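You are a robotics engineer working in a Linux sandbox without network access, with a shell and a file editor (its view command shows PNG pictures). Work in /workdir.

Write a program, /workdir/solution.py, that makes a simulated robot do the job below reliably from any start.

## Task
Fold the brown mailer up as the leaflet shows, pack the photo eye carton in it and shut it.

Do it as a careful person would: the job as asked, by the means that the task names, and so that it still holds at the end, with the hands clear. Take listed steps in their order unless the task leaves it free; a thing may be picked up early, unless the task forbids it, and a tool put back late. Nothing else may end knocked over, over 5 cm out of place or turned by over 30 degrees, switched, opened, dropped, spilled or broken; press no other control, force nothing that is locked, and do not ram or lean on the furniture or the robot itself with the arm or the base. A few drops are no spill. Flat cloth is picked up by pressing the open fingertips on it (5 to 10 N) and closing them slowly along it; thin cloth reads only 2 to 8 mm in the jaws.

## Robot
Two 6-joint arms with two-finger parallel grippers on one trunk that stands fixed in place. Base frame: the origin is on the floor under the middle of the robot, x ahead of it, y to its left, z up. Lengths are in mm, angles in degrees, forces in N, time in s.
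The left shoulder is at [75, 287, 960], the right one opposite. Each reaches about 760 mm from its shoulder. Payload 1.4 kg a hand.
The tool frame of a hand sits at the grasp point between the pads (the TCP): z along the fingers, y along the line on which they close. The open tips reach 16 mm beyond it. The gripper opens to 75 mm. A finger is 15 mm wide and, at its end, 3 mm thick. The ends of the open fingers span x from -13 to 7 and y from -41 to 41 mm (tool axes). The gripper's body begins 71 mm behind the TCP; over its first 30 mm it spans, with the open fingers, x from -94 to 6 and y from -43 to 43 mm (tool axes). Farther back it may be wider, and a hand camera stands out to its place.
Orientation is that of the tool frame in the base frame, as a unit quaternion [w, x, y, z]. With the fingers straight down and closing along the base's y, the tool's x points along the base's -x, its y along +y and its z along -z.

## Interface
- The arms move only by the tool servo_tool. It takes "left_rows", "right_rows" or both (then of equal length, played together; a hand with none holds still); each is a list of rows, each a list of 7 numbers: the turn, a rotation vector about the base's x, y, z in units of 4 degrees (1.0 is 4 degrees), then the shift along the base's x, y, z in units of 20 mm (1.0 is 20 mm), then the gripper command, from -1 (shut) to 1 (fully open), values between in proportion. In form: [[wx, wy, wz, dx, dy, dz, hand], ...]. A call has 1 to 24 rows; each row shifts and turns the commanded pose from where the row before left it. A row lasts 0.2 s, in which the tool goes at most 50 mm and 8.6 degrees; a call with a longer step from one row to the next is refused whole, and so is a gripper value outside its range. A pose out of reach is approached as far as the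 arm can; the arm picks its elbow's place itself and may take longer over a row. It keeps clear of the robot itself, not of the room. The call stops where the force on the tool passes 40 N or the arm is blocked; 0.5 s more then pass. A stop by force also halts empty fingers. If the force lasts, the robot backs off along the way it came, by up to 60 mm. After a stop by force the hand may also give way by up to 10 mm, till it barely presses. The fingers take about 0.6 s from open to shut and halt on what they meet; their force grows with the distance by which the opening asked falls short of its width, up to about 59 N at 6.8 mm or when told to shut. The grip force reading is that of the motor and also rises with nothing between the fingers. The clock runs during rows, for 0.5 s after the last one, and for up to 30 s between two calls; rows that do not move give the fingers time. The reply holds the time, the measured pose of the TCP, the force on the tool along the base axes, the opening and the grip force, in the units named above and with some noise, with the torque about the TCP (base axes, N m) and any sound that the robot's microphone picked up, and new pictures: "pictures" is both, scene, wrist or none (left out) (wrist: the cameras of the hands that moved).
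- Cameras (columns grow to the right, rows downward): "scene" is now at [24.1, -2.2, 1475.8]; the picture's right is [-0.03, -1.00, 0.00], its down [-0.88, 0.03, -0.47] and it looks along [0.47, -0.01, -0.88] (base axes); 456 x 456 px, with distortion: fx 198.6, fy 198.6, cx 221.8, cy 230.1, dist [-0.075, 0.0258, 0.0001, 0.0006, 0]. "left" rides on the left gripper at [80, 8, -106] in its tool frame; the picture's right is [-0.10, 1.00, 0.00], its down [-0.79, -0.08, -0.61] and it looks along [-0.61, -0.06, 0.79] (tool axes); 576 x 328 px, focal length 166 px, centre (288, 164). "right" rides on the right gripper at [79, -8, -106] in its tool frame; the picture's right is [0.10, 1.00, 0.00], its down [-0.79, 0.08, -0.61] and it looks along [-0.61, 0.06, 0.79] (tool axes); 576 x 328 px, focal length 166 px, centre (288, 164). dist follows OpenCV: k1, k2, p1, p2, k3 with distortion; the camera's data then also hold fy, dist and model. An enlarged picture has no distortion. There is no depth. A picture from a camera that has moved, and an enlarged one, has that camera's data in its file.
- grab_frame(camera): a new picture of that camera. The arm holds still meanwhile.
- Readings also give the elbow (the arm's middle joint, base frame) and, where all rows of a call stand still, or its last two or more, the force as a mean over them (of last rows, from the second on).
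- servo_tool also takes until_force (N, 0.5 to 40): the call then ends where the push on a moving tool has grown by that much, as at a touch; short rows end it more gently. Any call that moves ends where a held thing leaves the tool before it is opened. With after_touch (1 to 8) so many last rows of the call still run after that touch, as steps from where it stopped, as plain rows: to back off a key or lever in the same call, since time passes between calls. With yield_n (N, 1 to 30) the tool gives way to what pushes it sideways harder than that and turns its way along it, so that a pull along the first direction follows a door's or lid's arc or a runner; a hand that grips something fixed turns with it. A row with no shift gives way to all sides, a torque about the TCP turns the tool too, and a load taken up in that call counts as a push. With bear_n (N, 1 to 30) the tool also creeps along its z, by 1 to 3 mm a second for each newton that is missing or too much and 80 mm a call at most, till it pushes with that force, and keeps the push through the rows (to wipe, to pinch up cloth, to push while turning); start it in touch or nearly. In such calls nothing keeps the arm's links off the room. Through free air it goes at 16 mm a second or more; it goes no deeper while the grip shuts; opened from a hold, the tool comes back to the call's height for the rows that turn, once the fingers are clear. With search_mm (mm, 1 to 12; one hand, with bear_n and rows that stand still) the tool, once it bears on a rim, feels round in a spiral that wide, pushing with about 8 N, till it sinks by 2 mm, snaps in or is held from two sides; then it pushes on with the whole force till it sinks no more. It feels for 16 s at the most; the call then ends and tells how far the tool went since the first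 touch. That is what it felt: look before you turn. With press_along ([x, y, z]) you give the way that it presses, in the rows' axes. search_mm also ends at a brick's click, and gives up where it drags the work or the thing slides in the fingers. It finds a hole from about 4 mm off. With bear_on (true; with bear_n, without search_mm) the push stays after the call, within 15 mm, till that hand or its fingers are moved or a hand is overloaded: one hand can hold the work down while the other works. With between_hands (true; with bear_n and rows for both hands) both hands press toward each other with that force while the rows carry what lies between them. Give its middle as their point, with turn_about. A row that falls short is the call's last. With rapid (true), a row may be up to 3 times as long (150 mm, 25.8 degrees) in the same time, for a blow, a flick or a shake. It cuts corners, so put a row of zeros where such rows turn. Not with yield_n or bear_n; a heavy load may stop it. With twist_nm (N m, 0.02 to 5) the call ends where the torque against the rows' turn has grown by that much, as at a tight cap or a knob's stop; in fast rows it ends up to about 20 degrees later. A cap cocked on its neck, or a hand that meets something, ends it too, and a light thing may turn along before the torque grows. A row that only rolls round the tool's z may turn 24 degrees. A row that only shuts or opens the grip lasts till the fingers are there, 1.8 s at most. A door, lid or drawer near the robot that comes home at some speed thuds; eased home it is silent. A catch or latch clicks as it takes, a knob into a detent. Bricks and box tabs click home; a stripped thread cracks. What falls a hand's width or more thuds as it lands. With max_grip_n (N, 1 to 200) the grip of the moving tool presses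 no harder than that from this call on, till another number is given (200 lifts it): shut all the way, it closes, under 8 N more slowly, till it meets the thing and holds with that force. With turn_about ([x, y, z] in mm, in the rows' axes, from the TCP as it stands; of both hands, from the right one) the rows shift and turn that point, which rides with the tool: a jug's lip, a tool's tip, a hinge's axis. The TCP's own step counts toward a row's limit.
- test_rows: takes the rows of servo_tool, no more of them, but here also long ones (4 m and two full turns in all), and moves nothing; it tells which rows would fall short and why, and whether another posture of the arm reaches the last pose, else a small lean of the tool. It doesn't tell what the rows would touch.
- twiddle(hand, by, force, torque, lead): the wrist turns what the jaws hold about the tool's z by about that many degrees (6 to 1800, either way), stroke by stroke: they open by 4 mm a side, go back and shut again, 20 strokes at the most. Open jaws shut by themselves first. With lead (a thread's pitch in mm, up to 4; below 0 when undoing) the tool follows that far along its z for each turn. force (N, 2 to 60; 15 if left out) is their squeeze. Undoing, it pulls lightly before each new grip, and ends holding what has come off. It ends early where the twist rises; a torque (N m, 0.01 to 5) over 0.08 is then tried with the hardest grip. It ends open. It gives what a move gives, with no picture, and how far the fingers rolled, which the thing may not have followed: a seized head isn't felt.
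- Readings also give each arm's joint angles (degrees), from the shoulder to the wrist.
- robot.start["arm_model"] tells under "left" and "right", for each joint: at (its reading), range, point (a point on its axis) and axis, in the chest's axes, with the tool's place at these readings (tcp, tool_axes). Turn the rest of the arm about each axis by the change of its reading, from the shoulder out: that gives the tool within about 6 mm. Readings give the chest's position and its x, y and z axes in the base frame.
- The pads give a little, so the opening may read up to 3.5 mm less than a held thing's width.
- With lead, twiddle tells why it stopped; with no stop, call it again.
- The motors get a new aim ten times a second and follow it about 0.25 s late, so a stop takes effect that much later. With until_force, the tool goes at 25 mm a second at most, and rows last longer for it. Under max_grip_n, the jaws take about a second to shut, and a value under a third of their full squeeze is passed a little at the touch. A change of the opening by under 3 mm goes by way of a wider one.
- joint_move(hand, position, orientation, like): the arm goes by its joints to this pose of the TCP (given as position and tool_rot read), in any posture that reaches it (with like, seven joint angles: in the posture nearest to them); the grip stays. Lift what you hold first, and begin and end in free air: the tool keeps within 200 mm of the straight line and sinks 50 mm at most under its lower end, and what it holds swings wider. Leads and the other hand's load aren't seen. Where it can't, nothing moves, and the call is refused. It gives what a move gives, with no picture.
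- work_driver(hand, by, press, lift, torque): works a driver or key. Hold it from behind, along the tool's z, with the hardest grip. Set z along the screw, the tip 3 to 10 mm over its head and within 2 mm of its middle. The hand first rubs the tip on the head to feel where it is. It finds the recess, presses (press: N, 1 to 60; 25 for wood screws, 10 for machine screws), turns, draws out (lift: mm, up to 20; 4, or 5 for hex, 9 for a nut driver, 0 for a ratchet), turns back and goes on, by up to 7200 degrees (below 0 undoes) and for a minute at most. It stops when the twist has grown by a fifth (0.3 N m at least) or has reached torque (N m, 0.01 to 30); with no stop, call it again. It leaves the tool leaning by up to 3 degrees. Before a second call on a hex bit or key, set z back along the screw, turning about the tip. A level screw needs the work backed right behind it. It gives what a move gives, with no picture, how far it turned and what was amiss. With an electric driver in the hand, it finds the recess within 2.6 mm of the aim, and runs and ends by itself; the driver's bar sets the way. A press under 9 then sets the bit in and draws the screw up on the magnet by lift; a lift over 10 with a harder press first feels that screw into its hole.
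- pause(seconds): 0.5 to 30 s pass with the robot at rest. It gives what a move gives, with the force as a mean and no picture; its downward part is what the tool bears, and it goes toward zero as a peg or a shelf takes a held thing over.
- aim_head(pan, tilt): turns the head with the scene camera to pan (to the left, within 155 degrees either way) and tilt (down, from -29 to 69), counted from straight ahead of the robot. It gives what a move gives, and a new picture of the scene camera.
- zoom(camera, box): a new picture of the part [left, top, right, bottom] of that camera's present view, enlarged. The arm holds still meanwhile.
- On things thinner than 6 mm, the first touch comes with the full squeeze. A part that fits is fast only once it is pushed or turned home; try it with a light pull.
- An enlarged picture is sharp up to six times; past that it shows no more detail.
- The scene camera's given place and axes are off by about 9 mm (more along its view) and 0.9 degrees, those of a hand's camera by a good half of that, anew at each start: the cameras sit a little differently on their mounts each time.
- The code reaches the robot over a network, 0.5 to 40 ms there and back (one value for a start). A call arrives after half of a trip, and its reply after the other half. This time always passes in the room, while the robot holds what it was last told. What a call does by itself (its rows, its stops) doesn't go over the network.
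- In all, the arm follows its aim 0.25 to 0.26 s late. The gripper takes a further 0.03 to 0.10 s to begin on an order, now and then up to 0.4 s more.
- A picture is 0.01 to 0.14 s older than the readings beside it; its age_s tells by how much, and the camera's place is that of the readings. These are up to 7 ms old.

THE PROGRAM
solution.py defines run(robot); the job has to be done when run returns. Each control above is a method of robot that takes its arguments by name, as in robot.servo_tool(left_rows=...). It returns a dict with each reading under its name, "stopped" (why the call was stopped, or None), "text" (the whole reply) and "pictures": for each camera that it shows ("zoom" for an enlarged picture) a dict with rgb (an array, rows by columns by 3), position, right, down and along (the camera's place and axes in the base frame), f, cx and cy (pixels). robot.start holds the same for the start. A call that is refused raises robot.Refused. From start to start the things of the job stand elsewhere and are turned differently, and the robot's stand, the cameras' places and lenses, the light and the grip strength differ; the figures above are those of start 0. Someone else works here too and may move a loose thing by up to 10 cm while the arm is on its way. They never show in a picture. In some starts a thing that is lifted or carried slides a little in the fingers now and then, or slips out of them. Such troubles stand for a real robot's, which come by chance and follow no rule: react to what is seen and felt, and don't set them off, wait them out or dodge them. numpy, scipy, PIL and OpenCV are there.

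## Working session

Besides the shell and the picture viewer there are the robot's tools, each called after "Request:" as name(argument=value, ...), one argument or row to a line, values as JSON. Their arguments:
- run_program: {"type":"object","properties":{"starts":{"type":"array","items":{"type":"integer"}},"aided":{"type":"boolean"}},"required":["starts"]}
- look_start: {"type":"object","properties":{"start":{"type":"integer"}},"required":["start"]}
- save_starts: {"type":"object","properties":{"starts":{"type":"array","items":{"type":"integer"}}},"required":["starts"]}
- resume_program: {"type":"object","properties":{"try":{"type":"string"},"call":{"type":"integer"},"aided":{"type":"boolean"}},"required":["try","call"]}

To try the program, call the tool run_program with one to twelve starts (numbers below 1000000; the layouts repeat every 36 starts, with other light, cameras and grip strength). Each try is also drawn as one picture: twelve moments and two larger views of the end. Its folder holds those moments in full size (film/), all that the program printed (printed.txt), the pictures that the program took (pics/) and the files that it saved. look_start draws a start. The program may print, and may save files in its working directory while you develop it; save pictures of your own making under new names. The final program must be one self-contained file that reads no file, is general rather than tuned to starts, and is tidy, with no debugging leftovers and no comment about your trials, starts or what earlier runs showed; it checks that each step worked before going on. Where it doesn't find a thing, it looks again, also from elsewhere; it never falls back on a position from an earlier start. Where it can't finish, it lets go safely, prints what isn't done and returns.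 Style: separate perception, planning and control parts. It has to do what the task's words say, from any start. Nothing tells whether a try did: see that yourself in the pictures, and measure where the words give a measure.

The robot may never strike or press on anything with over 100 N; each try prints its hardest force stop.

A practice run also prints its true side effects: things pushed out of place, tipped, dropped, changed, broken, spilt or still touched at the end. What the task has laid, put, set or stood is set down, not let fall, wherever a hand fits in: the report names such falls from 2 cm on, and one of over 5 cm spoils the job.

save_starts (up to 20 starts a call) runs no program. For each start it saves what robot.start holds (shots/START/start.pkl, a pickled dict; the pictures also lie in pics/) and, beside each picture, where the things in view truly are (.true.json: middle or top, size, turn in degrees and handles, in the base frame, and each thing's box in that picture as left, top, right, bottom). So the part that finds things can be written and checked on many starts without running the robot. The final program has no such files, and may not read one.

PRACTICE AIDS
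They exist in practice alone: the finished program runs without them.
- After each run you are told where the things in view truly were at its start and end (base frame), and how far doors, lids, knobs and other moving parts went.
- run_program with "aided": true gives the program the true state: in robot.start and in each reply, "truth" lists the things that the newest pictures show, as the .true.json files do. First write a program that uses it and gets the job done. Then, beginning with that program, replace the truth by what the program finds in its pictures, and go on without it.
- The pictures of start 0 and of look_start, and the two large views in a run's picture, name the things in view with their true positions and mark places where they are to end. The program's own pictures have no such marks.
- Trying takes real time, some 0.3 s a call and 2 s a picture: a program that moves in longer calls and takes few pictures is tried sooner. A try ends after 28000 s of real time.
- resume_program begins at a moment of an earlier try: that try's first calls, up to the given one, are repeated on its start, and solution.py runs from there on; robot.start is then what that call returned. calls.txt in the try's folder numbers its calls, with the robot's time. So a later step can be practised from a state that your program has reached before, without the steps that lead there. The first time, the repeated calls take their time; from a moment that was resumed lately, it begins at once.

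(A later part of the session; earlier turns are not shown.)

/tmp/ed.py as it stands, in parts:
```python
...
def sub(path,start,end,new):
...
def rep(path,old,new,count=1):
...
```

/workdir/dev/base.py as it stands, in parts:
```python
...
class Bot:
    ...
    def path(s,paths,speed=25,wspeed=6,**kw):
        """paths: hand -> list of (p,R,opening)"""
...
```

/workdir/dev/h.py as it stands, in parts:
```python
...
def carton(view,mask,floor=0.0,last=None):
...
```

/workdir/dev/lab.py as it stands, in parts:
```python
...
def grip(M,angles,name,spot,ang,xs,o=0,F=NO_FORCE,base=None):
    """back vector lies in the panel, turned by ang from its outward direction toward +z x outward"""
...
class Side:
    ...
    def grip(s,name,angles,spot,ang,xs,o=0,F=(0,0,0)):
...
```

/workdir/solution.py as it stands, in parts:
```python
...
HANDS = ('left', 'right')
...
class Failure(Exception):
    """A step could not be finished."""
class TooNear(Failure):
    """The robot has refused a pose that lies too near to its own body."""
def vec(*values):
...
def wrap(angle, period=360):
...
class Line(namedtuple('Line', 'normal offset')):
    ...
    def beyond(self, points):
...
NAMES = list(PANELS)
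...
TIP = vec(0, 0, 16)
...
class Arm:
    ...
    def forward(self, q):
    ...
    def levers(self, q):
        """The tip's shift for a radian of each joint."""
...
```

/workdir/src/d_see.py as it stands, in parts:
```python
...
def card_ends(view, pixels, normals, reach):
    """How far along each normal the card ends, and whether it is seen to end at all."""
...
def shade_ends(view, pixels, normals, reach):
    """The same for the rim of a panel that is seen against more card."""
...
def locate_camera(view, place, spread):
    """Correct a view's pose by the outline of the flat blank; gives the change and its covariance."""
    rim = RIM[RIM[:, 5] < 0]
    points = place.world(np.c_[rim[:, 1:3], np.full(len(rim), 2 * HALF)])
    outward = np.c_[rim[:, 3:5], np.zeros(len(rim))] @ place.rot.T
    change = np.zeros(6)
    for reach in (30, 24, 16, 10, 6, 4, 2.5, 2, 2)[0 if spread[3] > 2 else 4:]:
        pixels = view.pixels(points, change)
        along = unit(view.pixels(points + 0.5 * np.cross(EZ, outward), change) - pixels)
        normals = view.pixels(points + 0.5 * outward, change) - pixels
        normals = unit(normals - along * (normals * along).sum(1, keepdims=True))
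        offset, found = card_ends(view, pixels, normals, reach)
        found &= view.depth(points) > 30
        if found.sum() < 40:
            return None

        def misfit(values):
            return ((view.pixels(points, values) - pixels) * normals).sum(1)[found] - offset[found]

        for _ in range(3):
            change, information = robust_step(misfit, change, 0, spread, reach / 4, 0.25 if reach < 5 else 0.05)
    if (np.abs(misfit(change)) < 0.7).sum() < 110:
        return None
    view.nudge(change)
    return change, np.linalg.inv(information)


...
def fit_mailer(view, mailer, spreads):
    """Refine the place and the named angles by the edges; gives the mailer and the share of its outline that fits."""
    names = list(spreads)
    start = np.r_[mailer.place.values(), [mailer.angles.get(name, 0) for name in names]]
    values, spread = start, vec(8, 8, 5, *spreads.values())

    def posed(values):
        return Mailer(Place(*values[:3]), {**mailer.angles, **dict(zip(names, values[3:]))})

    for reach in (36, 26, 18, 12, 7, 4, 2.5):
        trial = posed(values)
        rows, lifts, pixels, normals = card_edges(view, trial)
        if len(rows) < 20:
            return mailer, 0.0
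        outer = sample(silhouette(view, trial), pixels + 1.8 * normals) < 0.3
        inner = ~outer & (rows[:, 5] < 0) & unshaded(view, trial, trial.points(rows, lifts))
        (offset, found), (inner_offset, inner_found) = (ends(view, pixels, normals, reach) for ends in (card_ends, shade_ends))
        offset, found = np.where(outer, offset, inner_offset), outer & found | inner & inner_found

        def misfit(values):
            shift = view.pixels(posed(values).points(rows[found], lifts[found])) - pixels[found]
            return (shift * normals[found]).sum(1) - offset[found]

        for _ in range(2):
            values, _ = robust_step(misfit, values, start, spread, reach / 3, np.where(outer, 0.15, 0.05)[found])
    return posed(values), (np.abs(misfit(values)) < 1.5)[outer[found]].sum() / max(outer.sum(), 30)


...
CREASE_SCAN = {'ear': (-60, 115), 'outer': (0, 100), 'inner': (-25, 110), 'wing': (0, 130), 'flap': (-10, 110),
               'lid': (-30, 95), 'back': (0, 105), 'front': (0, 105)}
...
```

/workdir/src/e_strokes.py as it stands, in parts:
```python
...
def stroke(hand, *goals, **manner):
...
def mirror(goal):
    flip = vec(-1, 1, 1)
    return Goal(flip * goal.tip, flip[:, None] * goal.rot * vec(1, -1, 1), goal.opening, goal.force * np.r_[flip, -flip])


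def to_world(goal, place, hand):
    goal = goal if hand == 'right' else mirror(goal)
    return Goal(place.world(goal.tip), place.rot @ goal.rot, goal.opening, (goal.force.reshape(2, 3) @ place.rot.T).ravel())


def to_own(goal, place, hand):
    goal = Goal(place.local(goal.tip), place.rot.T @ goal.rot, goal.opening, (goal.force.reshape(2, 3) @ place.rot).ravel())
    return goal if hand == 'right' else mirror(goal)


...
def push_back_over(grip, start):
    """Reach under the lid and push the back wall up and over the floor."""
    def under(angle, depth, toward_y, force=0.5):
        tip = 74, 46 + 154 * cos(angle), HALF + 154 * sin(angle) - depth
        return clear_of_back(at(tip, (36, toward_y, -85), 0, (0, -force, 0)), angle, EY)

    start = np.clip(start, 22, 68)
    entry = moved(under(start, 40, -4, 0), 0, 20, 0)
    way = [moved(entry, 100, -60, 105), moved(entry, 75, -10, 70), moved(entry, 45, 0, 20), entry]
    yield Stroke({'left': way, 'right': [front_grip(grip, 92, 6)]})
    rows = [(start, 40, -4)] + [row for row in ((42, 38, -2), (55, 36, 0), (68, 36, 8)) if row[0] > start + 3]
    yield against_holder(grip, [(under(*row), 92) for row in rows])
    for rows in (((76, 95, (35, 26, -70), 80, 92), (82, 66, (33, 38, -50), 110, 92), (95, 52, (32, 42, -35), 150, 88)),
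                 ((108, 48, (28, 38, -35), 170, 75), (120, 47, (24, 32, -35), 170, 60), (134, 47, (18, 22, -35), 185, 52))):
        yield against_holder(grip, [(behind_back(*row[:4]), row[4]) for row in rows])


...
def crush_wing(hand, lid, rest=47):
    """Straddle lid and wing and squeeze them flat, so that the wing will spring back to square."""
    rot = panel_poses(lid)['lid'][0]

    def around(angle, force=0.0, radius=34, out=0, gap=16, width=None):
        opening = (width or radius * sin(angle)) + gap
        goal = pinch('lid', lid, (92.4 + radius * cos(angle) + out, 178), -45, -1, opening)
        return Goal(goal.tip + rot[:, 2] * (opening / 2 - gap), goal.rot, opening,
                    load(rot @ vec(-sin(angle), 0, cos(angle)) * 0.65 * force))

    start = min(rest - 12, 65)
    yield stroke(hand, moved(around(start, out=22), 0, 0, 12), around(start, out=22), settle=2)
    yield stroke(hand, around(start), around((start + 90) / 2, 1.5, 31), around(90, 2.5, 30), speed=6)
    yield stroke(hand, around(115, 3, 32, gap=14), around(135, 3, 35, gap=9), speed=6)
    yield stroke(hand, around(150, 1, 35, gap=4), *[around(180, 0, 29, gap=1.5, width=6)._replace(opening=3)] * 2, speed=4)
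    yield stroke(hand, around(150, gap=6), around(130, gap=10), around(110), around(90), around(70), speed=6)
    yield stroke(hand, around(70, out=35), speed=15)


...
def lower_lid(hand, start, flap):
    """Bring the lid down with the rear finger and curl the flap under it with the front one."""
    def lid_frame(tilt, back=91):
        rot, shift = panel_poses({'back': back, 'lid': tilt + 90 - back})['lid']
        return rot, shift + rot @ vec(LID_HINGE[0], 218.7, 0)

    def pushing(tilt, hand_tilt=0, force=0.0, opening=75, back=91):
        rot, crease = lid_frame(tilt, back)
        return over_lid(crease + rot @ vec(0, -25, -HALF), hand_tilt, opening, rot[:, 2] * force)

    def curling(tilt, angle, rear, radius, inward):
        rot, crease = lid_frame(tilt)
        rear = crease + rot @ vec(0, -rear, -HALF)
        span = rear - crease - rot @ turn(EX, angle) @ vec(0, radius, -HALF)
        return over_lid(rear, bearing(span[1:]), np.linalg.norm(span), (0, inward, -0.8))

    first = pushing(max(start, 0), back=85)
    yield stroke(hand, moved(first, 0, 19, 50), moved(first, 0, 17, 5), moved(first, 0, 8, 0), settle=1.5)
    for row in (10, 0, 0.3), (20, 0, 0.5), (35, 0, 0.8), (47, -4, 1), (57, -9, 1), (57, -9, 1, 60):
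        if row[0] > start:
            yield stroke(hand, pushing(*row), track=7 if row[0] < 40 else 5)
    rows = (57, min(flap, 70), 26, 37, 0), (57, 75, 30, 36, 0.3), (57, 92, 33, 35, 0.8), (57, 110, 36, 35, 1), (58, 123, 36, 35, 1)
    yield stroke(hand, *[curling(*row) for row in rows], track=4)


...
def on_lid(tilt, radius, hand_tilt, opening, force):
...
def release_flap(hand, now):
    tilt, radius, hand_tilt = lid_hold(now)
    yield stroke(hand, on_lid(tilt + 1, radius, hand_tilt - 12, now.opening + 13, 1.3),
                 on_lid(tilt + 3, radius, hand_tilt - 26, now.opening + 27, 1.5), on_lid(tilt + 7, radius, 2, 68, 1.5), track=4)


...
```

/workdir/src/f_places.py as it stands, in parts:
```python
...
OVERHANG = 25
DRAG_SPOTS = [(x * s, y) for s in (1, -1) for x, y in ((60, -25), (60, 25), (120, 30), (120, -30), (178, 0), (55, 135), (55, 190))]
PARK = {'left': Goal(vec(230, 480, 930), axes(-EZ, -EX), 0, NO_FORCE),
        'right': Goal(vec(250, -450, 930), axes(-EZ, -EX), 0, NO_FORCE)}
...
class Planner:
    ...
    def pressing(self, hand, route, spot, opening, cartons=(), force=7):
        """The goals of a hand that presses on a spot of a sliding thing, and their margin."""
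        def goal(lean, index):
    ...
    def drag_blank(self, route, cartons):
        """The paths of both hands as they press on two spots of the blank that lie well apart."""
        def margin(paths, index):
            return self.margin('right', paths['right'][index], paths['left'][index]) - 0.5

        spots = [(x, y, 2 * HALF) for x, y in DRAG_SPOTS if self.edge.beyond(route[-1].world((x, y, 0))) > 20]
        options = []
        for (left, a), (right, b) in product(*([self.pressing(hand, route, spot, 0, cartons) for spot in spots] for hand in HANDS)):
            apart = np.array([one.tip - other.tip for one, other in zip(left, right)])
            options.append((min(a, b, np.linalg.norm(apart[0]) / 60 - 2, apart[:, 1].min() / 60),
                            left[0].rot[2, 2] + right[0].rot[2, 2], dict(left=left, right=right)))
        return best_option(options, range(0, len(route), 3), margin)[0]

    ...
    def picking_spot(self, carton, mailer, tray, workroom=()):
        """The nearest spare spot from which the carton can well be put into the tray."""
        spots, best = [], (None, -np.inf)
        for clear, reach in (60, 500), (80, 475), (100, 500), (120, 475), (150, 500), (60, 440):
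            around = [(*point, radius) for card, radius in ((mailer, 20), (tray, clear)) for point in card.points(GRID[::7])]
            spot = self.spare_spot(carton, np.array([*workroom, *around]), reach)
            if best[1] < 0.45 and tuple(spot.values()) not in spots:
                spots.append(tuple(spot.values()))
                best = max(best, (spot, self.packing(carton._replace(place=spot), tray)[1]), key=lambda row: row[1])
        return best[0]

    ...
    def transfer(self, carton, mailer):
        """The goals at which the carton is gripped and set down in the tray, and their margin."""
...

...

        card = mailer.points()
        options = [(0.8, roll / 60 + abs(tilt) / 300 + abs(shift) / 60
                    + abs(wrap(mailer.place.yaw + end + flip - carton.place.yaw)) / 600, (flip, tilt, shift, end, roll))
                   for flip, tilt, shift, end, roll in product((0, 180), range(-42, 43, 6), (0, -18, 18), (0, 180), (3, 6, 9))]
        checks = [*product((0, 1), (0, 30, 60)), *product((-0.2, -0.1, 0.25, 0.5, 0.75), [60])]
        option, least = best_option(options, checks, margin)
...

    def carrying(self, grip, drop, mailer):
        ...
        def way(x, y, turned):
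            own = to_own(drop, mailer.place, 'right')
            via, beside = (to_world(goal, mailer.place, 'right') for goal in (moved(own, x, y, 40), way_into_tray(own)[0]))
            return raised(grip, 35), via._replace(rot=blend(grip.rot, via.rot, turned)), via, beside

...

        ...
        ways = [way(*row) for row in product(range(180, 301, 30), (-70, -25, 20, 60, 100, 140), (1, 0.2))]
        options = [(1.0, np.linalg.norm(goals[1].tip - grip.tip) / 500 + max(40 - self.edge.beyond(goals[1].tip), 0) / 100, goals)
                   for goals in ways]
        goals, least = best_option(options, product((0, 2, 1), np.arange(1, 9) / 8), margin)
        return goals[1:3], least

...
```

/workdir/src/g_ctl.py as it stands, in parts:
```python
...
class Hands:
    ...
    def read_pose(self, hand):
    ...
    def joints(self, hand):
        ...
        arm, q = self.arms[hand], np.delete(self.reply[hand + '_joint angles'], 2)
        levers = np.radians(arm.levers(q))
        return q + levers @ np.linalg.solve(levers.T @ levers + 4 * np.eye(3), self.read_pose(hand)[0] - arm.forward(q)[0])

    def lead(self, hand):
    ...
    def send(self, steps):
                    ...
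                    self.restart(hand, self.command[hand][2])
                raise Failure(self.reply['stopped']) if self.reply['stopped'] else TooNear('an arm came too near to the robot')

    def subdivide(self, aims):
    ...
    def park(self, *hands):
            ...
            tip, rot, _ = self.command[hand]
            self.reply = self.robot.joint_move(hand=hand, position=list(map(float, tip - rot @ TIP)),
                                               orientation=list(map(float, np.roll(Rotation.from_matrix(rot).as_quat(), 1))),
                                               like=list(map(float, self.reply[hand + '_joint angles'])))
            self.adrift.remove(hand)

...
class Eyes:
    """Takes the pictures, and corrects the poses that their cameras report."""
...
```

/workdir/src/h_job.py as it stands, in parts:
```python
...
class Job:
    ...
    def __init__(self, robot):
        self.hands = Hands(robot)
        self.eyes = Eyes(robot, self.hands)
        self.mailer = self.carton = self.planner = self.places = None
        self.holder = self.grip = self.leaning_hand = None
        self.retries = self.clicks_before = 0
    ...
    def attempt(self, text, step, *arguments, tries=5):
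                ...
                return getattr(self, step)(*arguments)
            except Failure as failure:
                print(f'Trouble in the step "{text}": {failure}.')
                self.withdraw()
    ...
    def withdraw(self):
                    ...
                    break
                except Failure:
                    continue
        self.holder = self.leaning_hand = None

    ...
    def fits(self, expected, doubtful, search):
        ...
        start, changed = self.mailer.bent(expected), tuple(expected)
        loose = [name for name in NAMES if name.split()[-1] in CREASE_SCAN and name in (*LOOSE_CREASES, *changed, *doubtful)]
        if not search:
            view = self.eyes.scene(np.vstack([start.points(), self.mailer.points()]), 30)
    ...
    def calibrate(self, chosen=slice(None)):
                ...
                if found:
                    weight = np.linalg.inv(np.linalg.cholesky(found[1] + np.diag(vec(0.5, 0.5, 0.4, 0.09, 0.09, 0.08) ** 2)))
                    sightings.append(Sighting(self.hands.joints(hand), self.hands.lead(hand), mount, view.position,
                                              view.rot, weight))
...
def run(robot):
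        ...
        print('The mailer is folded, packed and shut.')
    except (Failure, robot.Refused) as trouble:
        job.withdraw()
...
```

```bash
cd /workdir; sed -n 219,226p src/e_strokes.py; python3 - <<'E'
import sys; sys.path.insert(0,'dev')
from ed import *
d,e,f,g,h=('src/d_see.py','src/e_strokes.py','src/f_places.py','src/g_ctl.py','src/h_job.py')
rep(d,"(offset, found), (inner_offset, inner_found) = (ends(view, pixels, normals, reach) for ends in (card_ends, shade_ends))",
"offset, found = card_ends(view, pixels, normals, reach)\n        inner_offset, inner_found = shade_ends(view, pixels, normals, reach)")
rep(e,"goal.opening, (goal.force.reshape(2, 3) @ place.rot.T).ravel())","goal.opening,\n                (goal.force.reshape(2, 3) @ place.rot.T).ravel())")
rep(e,"goal.opening, (goal.force.reshape(2, 3) @ place.rot).ravel())","goal.opening,\n                (goal.force.reshape(2, 3) @ place.rot).ravel())")
rep(e,"(120, 47, (24, 32, -35), 170, 60), (134","(120, 47, (24, 32, -35), 170, 60),\n                  (134")
rep(e,"    yield stroke(hand, around(150, 1, 35, gap=4), *[around(180, 0, 29, gap=1.5, width=6)._replace(opening=3)] * 2, speed=4)",
"    flat = around(180, 0, 29, gap=1.5, width=6)._replace(opening=3)\n    yield stroke(hand, around(150, 1, 35, gap=4), flat, flat, speed=4)")
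rep(e,"    rows = (57, min(flap, 70), 26, 37, 0), (57, 75, 30, 36, 0.3), (57, 92, 33, 35, 0.8), (57, 110, 36, 35, 1), (58, 123, 36, 35, 1)",
"    rows = [(57, min(flap, 70), 26, 37, 0), (57, 75, 30, 36, 0.3), (57, 92, 33, 35, 0.8), (57, 110, 36, 35, 1),\n            (58, 123, 36, 35, 1)]")
rep(e,"now.opening + 27, 1.5), on_lid(tilt + 7","now.opening + 27, 1.5),\n                 on_lid(tilt + 7")
rep(f,"DRAG_SPOTS = [(x * s, y) for s in (1, -1) for x, y in","DRAG_SPOTS = [(x * s, y) for s in (1, -1)\n              for x, y in")
rep(f,"""        options = []
        for (left, a), (right, b) in product(*([self.pressing(hand, route, spot, 0, cartons) for spot in spots] for hand in HANDS)):
""","""        presses, options = [[self.pressing(hand, route, spot, 0, cartons) for spot in spots] for hand in HANDS], []
        for (left, a), (right, b) in product(*presses):
""")
rep(f,"around = [(*point, radius) for card, radius in ((mailer, 20), (tray, clear)) for point","around = [(*point, radius) for card, radius in ((mailer, 20), (tray, clear))\n                      for point")
rep(f,"""        options = [(0.8, roll / 60 + abs(tilt) / 300 + abs(shift) / 60
                    + abs(wrap(mailer.place.yaw + end + flip - carton.place.yaw)) / 600, (flip, tilt, shift, end, roll))
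                   for flip, tilt, shift, end, roll in product((0, 180), range(-42, 43, 6), (0, -18, 18), (0, 180), (3, 6, 9))]
""","""        choices = product((0, 180), range(-42, 43, 6), (0, -18, 18), (0, 180), (3, 6, 9))
        options = [(0.8, roll / 60 + abs(tilt) / 300 + abs(shift) / 60
                    + abs(wrap(mailer.place.yaw + end + flip - carton.place.yaw)) / 600, (flip, tilt, shift, end, roll))
                   for flip, tilt, shift, end, roll in choices]
""")
rep(f,"via, beside = (to_world(goal, mailer.place, 'right') for goal in (moved","via, beside = (to_world(goal, mailer.place, 'right')\n                           for goal in (moved")
rep(f,"""        options = [(1.0, np.linalg.norm(goals[1].tip - grip.tip) / 500 + max(40 - self.edge.beyond(goals[1].tip), 0) / 100, goals)
                   for goals in ways]
""","""        options = [(1.0, np.linalg.norm(goals[1].tip - grip.tip) / 500
                    + max(40 - self.edge.beyond(goals[1].tip), 0) / 100, goals) for goals in ways]
""")
rep(g,"""        levers = np.radians(arm.levers(q))
        return q + levers @ np.linalg.solve(levers.T @ levers + 4 * np.eye(3), self.read_pose(hand)[0] - arm.forward(q)[0])
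""","""        levers, miss = np.radians(arm.levers(q)), self.read_pose(hand)[0] - arm.forward(q)[0]
        return q + levers @ np.linalg.solve(levers.T @ levers + 4 * np.eye(3), miss)
""")
rep(g,"""                raise Failure(self.reply['stopped']) if self.reply['stopped'] else TooNear('an arm came too near to the robot')
""","""                if self.reply['stopped']:
                    raise Failure(self.reply['stopped'])
                raise TooNear('an arm came too near to the robot')
""")
sub(g,"            self.reply = self.robot.joint_move(","            self.adrift.remove(hand)","""            quaternion = np.roll(Rotation.from_matrix(rot).as_quat(), 1)
            self.reply = self.robot.joint_move(hand=hand, position=list(map(float, tip - rot @ TIP)),
                                               orientation=list(map(float, quaternion)),
                                               like=list(map(float, self.reply[hand + '_joint angles'])))
""")
rep(h,"loose = [name for name in NAMES if name.split()[-1] in CREASE_SCAN and name in","loose = [name for name in NAMES\n                 if name.split()[-1] in CREASE_SCAN and name in")
rep(h,"                    weight = np.linalg.inv(np.linalg.cholesky(found[1] + np.diag(vec(0.5, 0.5, 0.4, 0.09, 0.09, 0.08) ** 2)))\n",
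"                    spread = found[1] + np.diag(vec(0.5, 0.5, 0.4, 0.09, 0.09, 0.08) ** 2)\n                    weight = np.linalg.inv(np.linalg.cholesky(spread))\n")
rep(h,"        self.eyes = Eyes(robot, self.hands)\n","        self.eyes = Eyes(robot, self.hands)\n        self.troubles = Failure, robot.Refused\n")
rep(h,"            except Failure as failure:\n","            except self.troubles as failure:\n")
rep(h,"                except Failure:\n                    continue\n","                except self.troubles:\n                    continue\n")
rep(h,"    except (Failure, robot.Refused) as trouble:","    except job.troubles as trouble:")
E
python3 build.py x; python3 -c "import ast;ast.parse(open('solution.py').read())"; python3 dev/troom.py 1; sed -n 226,234p src/d_see.py; cp solution.py cand_v3.py
```

```text
    yield Stroke({'left': way, 'right': [front_grip(grip, 92, 6)]})
    rows = [(start, 40, -4)] + [row for row in ((42, 38, -2), (55, 36, 0), (68, 36, 8)) if row[0] > start + 3]
    yield against_holder(grip, [(under(*row), 92) for row in rows])
    for rows in (((76, 95, (35, 26, -70), 80, 92), (82, 66, (33, 38, -50), 110, 92), (95, 52, (32, 42, -35), 150, 88)),
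                 ((108, 48, (28, 38, -35), 170, 75), (120, 47, (24, 32, -35), 170, 60), (134, 47, (18, 22, -35), 185, 52))):
        yield against_holder(grip, [(behind_back(*row[:4]), row[4]) for row in rows])


2455 lines
1 c[ 647. -161.   32.] m0.75/0.85 pk0.35 stay lid [374. 118. -88.] 27s
        rows, lifts, pixels, normals = card_edges(view, trial)
        if len(rows) < 20:
            return mailer, 0.0
        outer = sample(silhouette(view, trial), pixels + 1.8 * normals) < 0.3
        inner = ~outer & (rows[:, 5] < 0) & unshaded(view, trial, trial.points(rows, lifts))
        offset, found = card_ends(view, pixels, normals, reach)
        inner_offset, inner_found = shade_ends(view, pixels, normals, reach)
        offset, found = np.where(outer, offset, inner_offset), outer & found | inner & inner_found
```

Request:
run_program(
  starts=[26,27,28,29,30,31,32,33,34,35],
  aided=false,
)

```text
start 26: the program ran to its end; ended at 904 s after 522 calls; force stops 0; side effects: none; picture: runs/139_start26/film.png
truly, at the start (base frame, mm): brown mailer middle [382.0, 175.0, 731.0], turned 3.0 degrees; photo eye carton middle [480.0, -89.0, 743.0], turned -97.0 degrees; brown mailer inside top [382.0, 179.0, 733.0], turned 3.0 degrees; brown mailer back wall middle [378.0, 258.0, 731.0], turned to -0.0 degrees (shut 90.0, open 0.0); brown mailer left back ear middle [264.0, 251.0, 731.0], turned to 0.0 degrees (shut 90.0, open 0.0); brown mailer left outer wall middle [262.0, 169.0, 731.0], turned to -0.0 degrees (shut 90.0, open 0.0); brown mailer left wall top middle [233.0, 168.0, 731.0], turned to 0.0 degrees (shut 90.0, open 0.0); brown mailer left lid wing middle [273.0, 335.0, 731.0], turned to 0.0 degrees (shut 90.0, open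 0.0); brown mailer lid middle [374.0, 339.0, 731.0], turned to -0.0 degrees (shut 90.0, open 0.0); brown mailer left inner wall middle [203.0, 166.0, 731.0], turned to 0.0 degrees (shut 90.0, open 0.0); brown mailer front wall middle [386.0, 92.0, 731.0], turned to 0.0 degrees (shut 90.0, open 0.0); brown mailer left front ear middle [272.0, 88.0, 731.0], turned to -0.0 degrees (shut 90.0, open 0.0); brown mailer right back ear middle [493.0, 262.0, 731.0], turned to 0.0 degrees (shut 90.0, open 0.0); brown mailer right outer wall middle [502.0, 180.0, 731.0], turned to -0.0 degrees (shut 90.0, open 0.0); brown mailer right lid wing middle [476.0, 345.0, 731.0], turned to 0.0 degrees (shut 90.0, open 0.0); brown mailer tuck flap middle [371.0, 417.0, 731.0], turned to -0.0 degrees (shut 90.0, open 0.0)
truly, at the end (base frame, mm): brown mailer middle [385.0, 53.0, 731.0], turned -90.0 degrees; brown mailer inside top [389.0, 53.0, 733.0], turned -90.0 degrees; brown mailer left wall top middle [385.0, 143.0, 785.0], turned to 81.9 degrees (shut 90.0, open 0.0); brown mailer left front ear middle [352.0, 143.0, 758.0], turned to 89.5 degrees (shut 90.0, open 0.0); brown mailer left outer wall middle [385.0, 147.0, 758.0], turned to 89.5 degrees (shut 90.0, open 0.0); brown mailer left inner wall middle [385.0, 139.0, 759.0], turned to 97.2 degrees (shut 90.0, open 0.0); brown mailer left lid wing middle [385.0, 135.0, 763.0], turned to 90.1 degrees (shut 90.0, open 0.0); brown mailer left back ear middle [416.0, 143.0, 756.0], turned to 89.5 degrees (shut 90.0, open 0.0)
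truly, parts that move: brown mailer back wall turns from 90 (shut) to 0 (open) degrees: -0 at the start, -0.1 to 148.9 on the way, 91.4 at the end; brown mailer left back ear turns from 90 (shut) to 0 (open) degrees: 0 at the start, -26.9 to 150.8 on the way, 89.5 at the end; brown mailer left outer wall turns from 90 (shut) to 0 (open) degrees: -0 at the start, -0 to 90.5 on the way, 89.5 at the end; brown mailer left wall top turns from 90 (shut) to 0 (open) degrees: 0 at the start, 0 to 98.4 on the way, 81.9 at the end; brown mailer left lid wing turns from 90 (shut) to 0 (open) degrees: 0 at the start, 0 to 172 on the way, 90.1 at the end; brown mailer lid turns from 90 (shut) to 0 (open) degrees: -0 at the start, -41 to 91 on the way, 90.7 at the end; brown mailer left inner wall turns from 90 (shut) to 0 (open) degrees: 0 at the start, 0 to 111.1 on the way, 97.2 at the end; brown mailer front wall turns from 90 (shut) to 0 (open) degrees: 0 at the start, -1.3 to 142.2 on the way, 87.1 at the end
The mailer is folded, packed and shut.

start 27: the program ran to its end; ended at 985 s after 560 calls; force stops 3, the hardest at 40 N; side effects: none; picture: runs/139_start27/film.png
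truly, at the start (base frame, mm): brown mailer middle [469.0, 192.0, 731.0], turned -50.0 degrees; photo eye carton middle [609.0, -3.0, 743.0], turned -143.0 degrees; brown mailer inside top [472.0, 195.0, 733.0], turned -50.0 degrees; brown mailer left front ear middle [333.0, 228.0, 731.0], turned to -0.0 degrees (shut 90.0, open 0.0); brown mailer left inner wall middle [354.0, 330.0, 731.0], turned to 0.0 degrees (shut 90.0, open 0.0); brown mailer left wall top middle [373.0, 307.0, 731.0], turned to 0.0 degrees (shut 90.0, open 0.0); brown mailer left outer wall middle [392.0, 284.0, 731.0], turned to -0.0 degrees (shut 90.0, open 0.0); brown mailer front wall middle [405.0, 139.0, 731.0], turned to 0.0 degrees (shut 90.0, open 0.0); brown mailer left back ear middle [458.0, 332.0, 731.0], turned to 0.0 degrees (shut 90.0, open 0.0); brown mailer back wall middle [533.0, 245.0, 731.0], turned to -0.0 degrees (shut 90.0, open 0.0); brown mailer left lid wing middle [531.0, 376.0, 731.0], turned to 0.0 degrees (shut 90.0, open 0.0); brown mailer right front ear middle [480.0, 52.0, 731.0], turned to -0.0 degrees (shut 90.0, open 0.0); brown mailer right outer wall middle [546.0, 100.0, 731.0], turned to -0.0 degrees (shut 90.0, open 0.0); brown mailer lid middle [595.0, 297.0, 731.0], turned to -0.0 degrees (shut 90.0, open 0.0); brown mailer right back ear middle [605.0, 156.0, 731.0], turned to 0.0 degrees (shut 90.0, open 0.0); brown mailer right wall top middle [565.0, 77.0, 731.0], turned to 0.0 degrees (shut 90.0, open 0.0)
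truly, at the end (base frame, mm): brown mailer middle [396.0, 189.0, 731.0], turned -96.0 degrees; photo eye carton middle [647.0, -14.0, 743.0], turned -113.0 degrees; brown mailer inside top [400.0, 188.0, 733.0], turned -96.0 degrees; brown mailer left front ear middle [373.0, 282.0, 757.0], turned to 89.5 degrees (shut 90.0, open 0.0); brown mailer left wall top middle [405.0, 278.0, 785.0], turned to 85.1 degrees (shut 90.0, open 0.0); brown mailer left outer wall middle [405.0, 282.0, 758.0], turned to 89.5 degrees (shut 90.0, open 0.0); brown mailer left lid wing middle [469.0, 283.0, 840.0], turned to 1.1 degrees (shut 90.0, open 0.0); brown mailer left inner wall middle [405.0, 275.0, 759.0], turned to 94.1 degrees (shut 90.0, open 0.0); brown mailer left back ear middle [438.0, 275.0, 758.0], turned to 89.4 degrees (shut 90.0, open 0.0); brown mailer front wall middle [339.0, 194.0, 758.0], turned to 88.8 degrees (shut 90.0, open 0.0); brown mailer tuck flap middle [463.0, 182.0, 917.0], turned to 0.2 degrees (shut 90.0, open 0.0); brown mailer lid middle [459.0, 182.0, 839.0], turned to 1.0 degrees (shut 90.0, open 0.0); brown mailer back wall middle [454.0, 183.0, 758.0], turned to 85.9 degrees (shut 90.0, open 0.0); brown mailer right front ear middle [355.0, 102.0, 757.0], turned to 89.5 degrees (shut 90.0, open 0.0)
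truly, parts that move: brown mailer left front ear turns from 90 (shut) to 0 (open) degrees: -0 at the start, -24.7 to 156.2 on the way, 89.5 at the end; brown mailer left inner wall turns from 90 (shut) to 0 (open) degrees: 0 at the start, 0 to 107.5 on the way, 94.1 at the end; brown mailer left wall top turns from 90 (shut) to 0 (open) degrees: 0 at the start, 0 to 99 on the way, 85.1 at the end; brown mailer left outer wall turns from 90 (shut) to 0 (open) degrees: -0 at the start, -0 to 90.5 on the way, 89.5 at the end; brown mailer front wall turns from 90 (shut) to 0 (open) degrees: 0 at the start, -9 to 146 on the way, 88.8 at the end; brown mailer left back ear turns from 90 (shut) to 0 (open) degrees: 0 at the start, -28.1 to 151 on the way, 89.4 at the end; brown mailer back wall turns from 90 (shut) to 0 (open) degrees: -0 at the start, -0.1 to 150 on the way, 85.9 at the end; brown mailer left lid wing turns from 90 (shut) to 0 (open) degrees: 0 at the start, 0 to 1.6 on the way, 1.1 at the end
Trouble in the step "lock the side wall on the left": the front wall is not between the fingers.
Trouble in the step "pack the carton": stopped in row 7 (right hand): the force on the tool passed its limit at 40 N (the readings are from after the stop); the commanded pose is now the measured one.
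Trouble in the step "pack the carton": the carton is not between the fingers.
Trouble in the step "pack the carton": stopped in row 7 (right hand): the force on the tool passed its limit at 40 N (the readings are from after the stop); the commanded pose is now the measured one.
Trouble in the step "pack the carton": the carton is not between the fingers.
Trouble in the step "pack the carton": stopped in row 8 (right hand): the force on the tool passed its limit at 40 N (the readings are from after the stop); the commanded pose is now the measured one.
Gave up (pack the carton). Not done: pack the carton; fold the left wing; fold the right wing; fold the flap; shut the lid

start 28: the program ran to its end; ended at 836 s after 491 calls; force stops 0; side effects: none; picture: runs/139_start28/film.png
truly, at the start (base frame, mm): brown mailer middle [375.0, 14.0, 731.0], turned -62.0 degrees; photo eye carton middle [631.0, -238.0, 743.0], turned 172.0 degrees; brown mailer inside top [378.0, 16.0, 733.0], turned -62.0 degrees; brown mailer left back ear middle [392.0, 154.0, 731.0], turned to 0.0 degrees (shut 90.0, open 0.0); brown mailer left outer wall middle [317.0, 119.0, 731.0], turned to -0.0 degrees (shut 90.0, open 0.0); brown mailer left wall top middle [303.0, 146.0, 731.0], turned to 0.0 degrees (shut 90.0, open 0.0); brown mailer left inner wall middle [289.0, 171.0, 731.0], turned to 0.0 degrees (shut 90.0, open 0.0); brown mailer right front ear middle [358.0, -126.0, 731.0], turned to -0.0 degrees (shut 90.0, open 0.0); brown mailer left lid wing middle [472.0, 182.0, 731.0], turned to 0.0 degrees (shut 90.0, open 0.0); brown mailer back wall middle [448.0, 54.0, 731.0], turned to -0.0 degrees (shut 90.0, open 0.0); brown mailer left front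 ear middle [248.0, 76.0, 731.0], turned to -0.0 degrees (shut 90.0, open 0.0); brown mailer right inner wall middle [460.0, -144.0, 731.0], turned to 0.0 degrees (shut 90.0, open 0.0); brown mailer right wall top middle [446.0, -118.0, 731.0], turned to 0.0 degrees (shut 90.0, open 0.0); brown mailer lid middle [519.0, 92.0, 731.0], turned to -0.0 degrees (shut 90.0, open 0.0); brown mailer right outer wall middle [432.0, -92.0, 731.0], turned to -0.0 degrees (shut 90.0, open 0.0); brown mailer front wall middle [302.0, -26.0, 731.0], turned to 0.0 degrees (shut 90.0, open 0.0)
truly, at the end (base frame, mm): brown mailer middle [376.0, 63.0, 731.0], turned -89.0 degrees; brown mailer inside top [380.0, 63.0, 733.0], turned -89.0 degrees; brown mailer left wall top middle [374.0, 153.0, 785.0], turned to 82.4 degrees (shut 90.0, open 0.0); brown mailer left front ear middle [342.0, 152.0, 757.0], turned to 89.5 degrees (shut 90.0, open 0.0); brown mailer left outer wall middle [374.0, 156.0, 758.0], turned to 89.5 degrees (shut 90.0, open 0.0); brown mailer left inner wall middle [374.0, 149.0, 759.0], turned to 96.8 degrees (shut 90.0, open 0.0); brown mailer left lid wing middle [374.0, 145.0, 763.0], turned to 89.8 degrees (shut 90.0, open 0.0); brown mailer left back ear middle [405.0, 154.0, 756.0], turned to 89.5 degrees (shut 90.0, open 0.0); leaflet middle [641.0, 369.0, 863.0], turned -46.0 degrees
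truly, parts that move: brown mailer left back ear turns from 90 (shut) to 0 (open) degrees: 0 at the start, -30.3 to 150.9 on the way, 89.5 at the end; brown mailer left outer wall turns from 90 (shut) to 0 (open) degrees: -0 at the start, -0 to 90.5 on the way, 89.5 at the end; brown mailer left wall top turns from 90 (shut) to 0 (open) degrees: 0 at the start, 0 to 98.4 on the way, 82.4 at the end; brown mailer left inner wall turns from 90 (shut) to 0 (open) degrees: 0 at the start, 0 to 111 on the way, 96.8 at the end; brown mailer right front ear turns from 90 (shut) to 0 (open) degrees: -0 at the start, -16.6 to 160.3 on the way, 89.5 at the end; brown mailer left lid wing turns from 90 (shut) to 0 (open) degrees: 0 at the start, 0 to 172 on the way, 89.8 at the end; brown mailer back wall turns from 90 (shut) to 0 (open) degrees: -0 at the start, -0.2 to 150.4 on the way, 91.4 at the end; brown mailer left front ear turns from 90 (shut) to 0 (open) degrees: -0 at the start, -16.6 to 154.8 on the way, 89.5 at the end
The mailer is folded, packed and shut.

start 29: the program ran to its end; ended at 884 s after 532 calls; force stops 1, the hardest at 40 N; side effects: none; picture: runs/139_start29/film.png
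truly, at the start (base frame, mm): brown mailer middle [473.0, 62.0, 731.0], turned 43.0 degrees; photo eye carton middle [608.0, -279.0, 743.0], turned -54.0 degrees; brown mailer inside top [470.0, 64.0, 733.0], turned 43.0 degrees; brown mailer left lid wing middle [286.0, 114.0, 731.0], turned to 0.0 degrees (shut 90.0, open 0.0); brown mailer left back ear middle [333.0, 44.0, 731.0], turned to 0.0 degrees (shut 90.0, open 0.0); brown mailer lid middle [361.0, 182.0, 731.0], turned to -0.0 degrees (shut 90.0, open 0.0); brown mailer back wall middle [417.0, 123.0, 731.0], turned to -0.0 degrees (shut 90.0, open 0.0); brown mailer tuck flap middle [308.0, 239.0, 731.0], turned to -0.0 degrees (shut 90.0, open 0.0); brown mailer left outer wall middle [385.0, -20.0, 731.0], turned to -0.0 degrees (shut 90.0, open 0.0); brown mailer left wall top middle [363.0, -40.0, 731.0], turned to 0.0 degrees (shut 90.0, open 0.0); brown mailer left inner wall middle [342.0, -60.0, 731.0], turned to 0.0 degrees (shut 90.0, open 0.0); brown mailer right lid wing middle [435.0, 252.0, 731.0], turned to 0.0 degrees (shut 90.0, open 0.0); brown mailer right back ear middle [502.0, 199.0, 731.0], turned to 0.0 degrees (shut 90.0, open 0.0); brown mailer left front ear middle [444.0, -76.0, 731.0], turned to -0.0 degrees (shut 90.0, open 0.0); brown mailer front wall middle [529.0, 1.0, 731.0], turned to 0.0 degrees (shut 90.0, open 0.0); brown mailer right outer wall middle [561.0, 143.0, 731.0], turned to -0.0 degrees (shut 90.0, open 0.0)
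truly, at the end (base frame, mm): brown mailer middle [355.0, 82.0, 731.0], turned -85.0 degrees; brown mailer inside top [359.0, 83.0, 733.0], turned -85.0 degrees; brown mailer left wall top middle [347.0, 172.0, 785.0], turned to 89.9 degrees (shut 90.0, open 0.0); brown mailer left front ear middle [315.0, 169.0, 758.0], turned to 89.5 degrees (shut 90.0, open 0.0); brown mailer left outer wall middle [347.0, 176.0, 758.0], turned to 89.5 degrees (shut 90.0, open 0.0); brown mailer left inner wall middle [348.0, 168.0, 759.0], turned to 89.4 degrees (shut 90.0, open 0.0); brown mailer left lid wing middle [348.0, 162.0, 763.0], turned to 94.6 degrees (shut 90.0, open 0.0); brown mailer left back ear middle [378.0, 175.0, 756.0], turned to 89.5 degrees (shut 90.0, open 0.0); brown mailer lid middle [356.0, 82.0, 782.0], turned to 90.8 degrees (shut 90.0, open 0.0)
truly, parts that move: brown mailer left lid wing turns from 90 (shut) to 0 (open) degrees: 0 at the start, 0 to 172 on the way, 94.6 at the end; brown mailer left back ear turns from 90 (shut) to 0 (open) degrees: 0 at the start, -33.7 to 152.2 on the way, 89.5 at the end; brown mailer lid turns from 90 (shut) to 0 (open) degrees: -0 at the start, -40.4 to 91 on the way, 90.8 at the end; brown mailer back wall turns from 90 (shut) to 0 (open) degrees: -0 at the start, -0.1 to 150.9 on the way, 91.4 at the end; brown mailer tuck flap turns from 90 (shut) to 0 (open) degrees: -0 at the start, -0.3 to 120.9 on the way, 88.7 at the end; brown mailer left outer wall turns from 90 (shut) to 0 (open) degrees: -0 at the start, -0 to 90.5 on the way, 89.5 at the end; brown mailer left wall top turns from 90 (shut) to 0 (open) degrees: 0 at the start, -0.3 to 99.2 on the way, 89.9 at the end; brown mailer left inner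 wall turns from 90 (shut) to 0 (open) degrees: 0 at the start, 0 to 108.5 on the way, 89.4 at the end
Trouble in the step "lock the side wall on the left": stopped in row 9 (left hand): the force on the tool passed its limit at 40 N (the readings are from after the stop); the commanded pose is now the measured one.
Trouble in the step "fold the ears in on the right": the mailer does not look as it should.
The mailer is folded, packed and shut.

start 30: the program ran to its end; ended at 1297 s after 617 calls; force stops 5, the hardest at 40 N; side effects: none; picture: runs/139_start30/film.png
truly, at the start (base frame, mm): brown mailer middle [426.0, 15.0, 731.0], turned -28.0 degrees; photo eye carton middle [690.0, -23.0, 743.0], turned -35.0 degrees; brown mailer inside top [428.0, 18.0, 733.0], turned -28.0 degrees; brown mailer left back ear middle [362.0, 140.0, 731.0], turned to 0.0 degrees (shut 90.0, open 0.0); brown mailer left outer wall middle [320.0, 70.0, 731.0], turned to -0.0 degrees (shut 90.0, open 0.0); brown mailer left wall top middle [293.0, 84.0, 731.0], turned to 0.0 degrees (shut 90.0, open 0.0); brown mailer left lid wing middle [413.0, 208.0, 731.0], turned to 0.0 degrees (shut 90.0, open 0.0); brown mailer front wall middle [388.0, -59.0, 731.0], turned to 0.0 degrees (shut 90.0, open 0.0); brown mailer left inner wall middle [267.0, 98.0, 731.0], turned to 0.0 degrees (shut 90.0, open 0.0); brown mailer back wall middle [464.0, 89.0, 731.0], turned to -0.0 degrees (shut 90.0, open 0.0); brown mailer right front ear middle [490.0, -111.0, 731.0], turned to -0.0 degrees (shut 90.0, open 0.0); brown mailer lid middle [502.0, 161.0, 731.0], turned to -0.0 degrees (shut 90.0, open 0.0); brown mailer left front ear middle [286.0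, -5.0, 731.0], turned to -0.0 degrees (shut 90.0, open 0.0); brown mailer right outer wall middle [532.0, -41.0, 731.0], turned to -0.0 degrees (shut 90.0, open 0.0); brown mailer tuck flap middle [538.0, 230.0, 731.0], turned to -0.0 degrees (shut 90.0, open 0.0); brown mailer right wall top middle [559.0, -55.0, 731.0], turned to 0.0 degrees (shut 90.0, open 0.0)
truly, at the end (base frame, mm): brown mailer middle [389.0, 41.0, 731.0], turned -83.0 degrees; photo eye carton middle [690.0, -26.0, 743.0], turned -36.0 degrees; brown mailer inside top [393.0, 41.0, 733.0], turned -83.0 degrees; brown mailer left lid wing middle [436.0, 149.0, 841.0], turned to -0.0 degrees (shut 90.0, open 0.0); brown mailer left wall top middle [377.0, 130.0, 785.0], turned to 82.7 degrees (shut 90.0, open 0.0); brown mailer left front ear middle [346.0, 126.0, 757.0], turned to 89.5 degrees (shut 90.0, open 0.0); brown mailer left outer wall middle [377.0, 134.0, 758.0], turned to 89.5 degrees (shut 90.0, open 0.0); brown mailer left inner wall middle [378.0, 126.0, 759.0], turned to 96.4 degrees (shut 90.0, open 0.0); brown mailer left back ear middle [410.0, 134.0, 757.0], turned to 89.5 degrees (shut 90.0, open 0.0)
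truly, parts that move: brown mailer left back ear turns from 90 (shut) to 0 (open) degrees: 0 at the start, -29.2 to 152.8 on the way, 89.5 at the end; brown mailer left outer wall turns from 90 (shut) to 0 (open) degrees: -0 at the start, -0 to 90.5 on the way, 89.5 at the end; brown mailer left wall top turns from 90 (shut) to 0 (open) degrees: 0 at the start, 0 to 98.8 on the way, 82.7 at the end; brown mailer left lid wing turns from 90 (shut) to 0 (open) degrees: 0 at the start, 0 to 1.6 on the way, -0 at the end; brown mailer front wall turns from 90 (shut) to 0 (open) degrees: 0 at the start, -5.3 to 146.9 on the way, 89.9 at the end; brown mailer left inner wall turns from 90 (shut) to 0 (open) degrees: 0 at the start, 0 to 108.9 on the way, 96.4 at the end; brown mailer back wall turns from 90 (shut) to 0 (open) degrees: -0 at the start, -0.1 to 150.1 on the way, 88.4 at the end; brown mailer right front ear turns from 90 (shut) to 0 (open) degrees: -0 at the start, -27.5 to 159.2 on the way, 89.5 at the end
Trouble in the step "lock the side wall on the left": an arm came too near to the robot.
Trouble in the step "lock the side wall on the left": stopped in row 11 (left hand): the force on the tool passed its limit at 40 N (the readings are from after the stop); the commanded pose is now the measured one.
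Trouble in the step "pack the carton": stopped in row 7 (right hand): the force on the tool passed its limit at 40 N (the readings are from after the stop); the commanded pose is now the measured one.
Trouble in the step "pack the carton": stopped in row 6 (right hand): the force on the tool passed its limit at 40 N (the readings are from after the stop); the commanded pose is now the measured one.
Trouble in the step "pack the carton": stopped in row 6 (right hand): the force on the tool passed its limit at 40 N (the readings are from after the stop); the commanded pose is now the measured one.
Trouble in the step "pack the carton": stopped in row 6 (right hand): the force on the tool passed its limit at 40 N (the readings are from after the stop); the commanded pose is now the measured one.
Trouble in the step "pack the carton": the carton is not between the fingers.
Gave up (pack the carton). Not done: pack the carton; fold the left wing; fold the right wing; fold the flap; shut the lid

start 31: the program ran to its end; ended at 979 s after 534 calls; force stops 1, the hardest at 40 N; side effects: none; picture: runs/139_start31/film.png
truly, at the start (base frame, mm): brown mailer middle [431.0, 113.0, 731.0], turned -62.0 degrees; photo eye carton middle [679.0, -162.0, 743.0], turned 122.0 degrees; brown mailer inside top [435.0, 115.0, 733.0], turned -62.0 degrees; brown mailer left outer wall middle [375.0, 219.0, 731.0], turned to -0.0 degrees (shut 90.0, open 0.0); brown mailer left front ear middle [305.0, 176.0, 731.0], turned to -0.0 degrees (shut 90.0, open 0.0); brown mailer left wall top middle [361.0, 246.0, 731.0], turned to 0.0 degrees (shut 90.0, open 0.0); brown mailer left inner wall middle [348.0, 272.0, 731.0], turned to 0.0 degrees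 (shut 90.0, open 0.0); brown mailer left back ear middle [450.0, 253.0, 731.0], turned to 0.0 degrees (shut 90.0, open 0.0); brown mailer front wall middle [358.0, 75.0, 731.0], turned to 0.0 degrees (shut 90.0, open 0.0); brown mailer back wall middle [505.0, 152.0, 731.0], turned to -0.0 degrees (shut 90.0, open 0.0); brown mailer left lid wing middle [530.0, 280.0, 731.0], turned to 0.0 degrees (shut 90.0, open 0.0); brown mailer lid middle [577.0, 190.0, 731.0], turned to -0.0 degrees (shut 90.0, open 0.0); brown mailer right front ear middle [412.0, -26.0, 731.0], turned to -0.0 degrees (shut 90.0, open 0.0); brown mailer right outer wall middle [487.0, 7.0, 731.0], turned to -0.0 degrees (shut 90.0, open 0.0); brown mailer right back ear middle [557.0, 50.0, 731.0], turned to 0.0 degrees (shut 90.0, open 0.0); brown mailer right wall top middle [501.0, -19.0, 731.0], turned to 0.0 degrees (shut 90.0, open 0.0)
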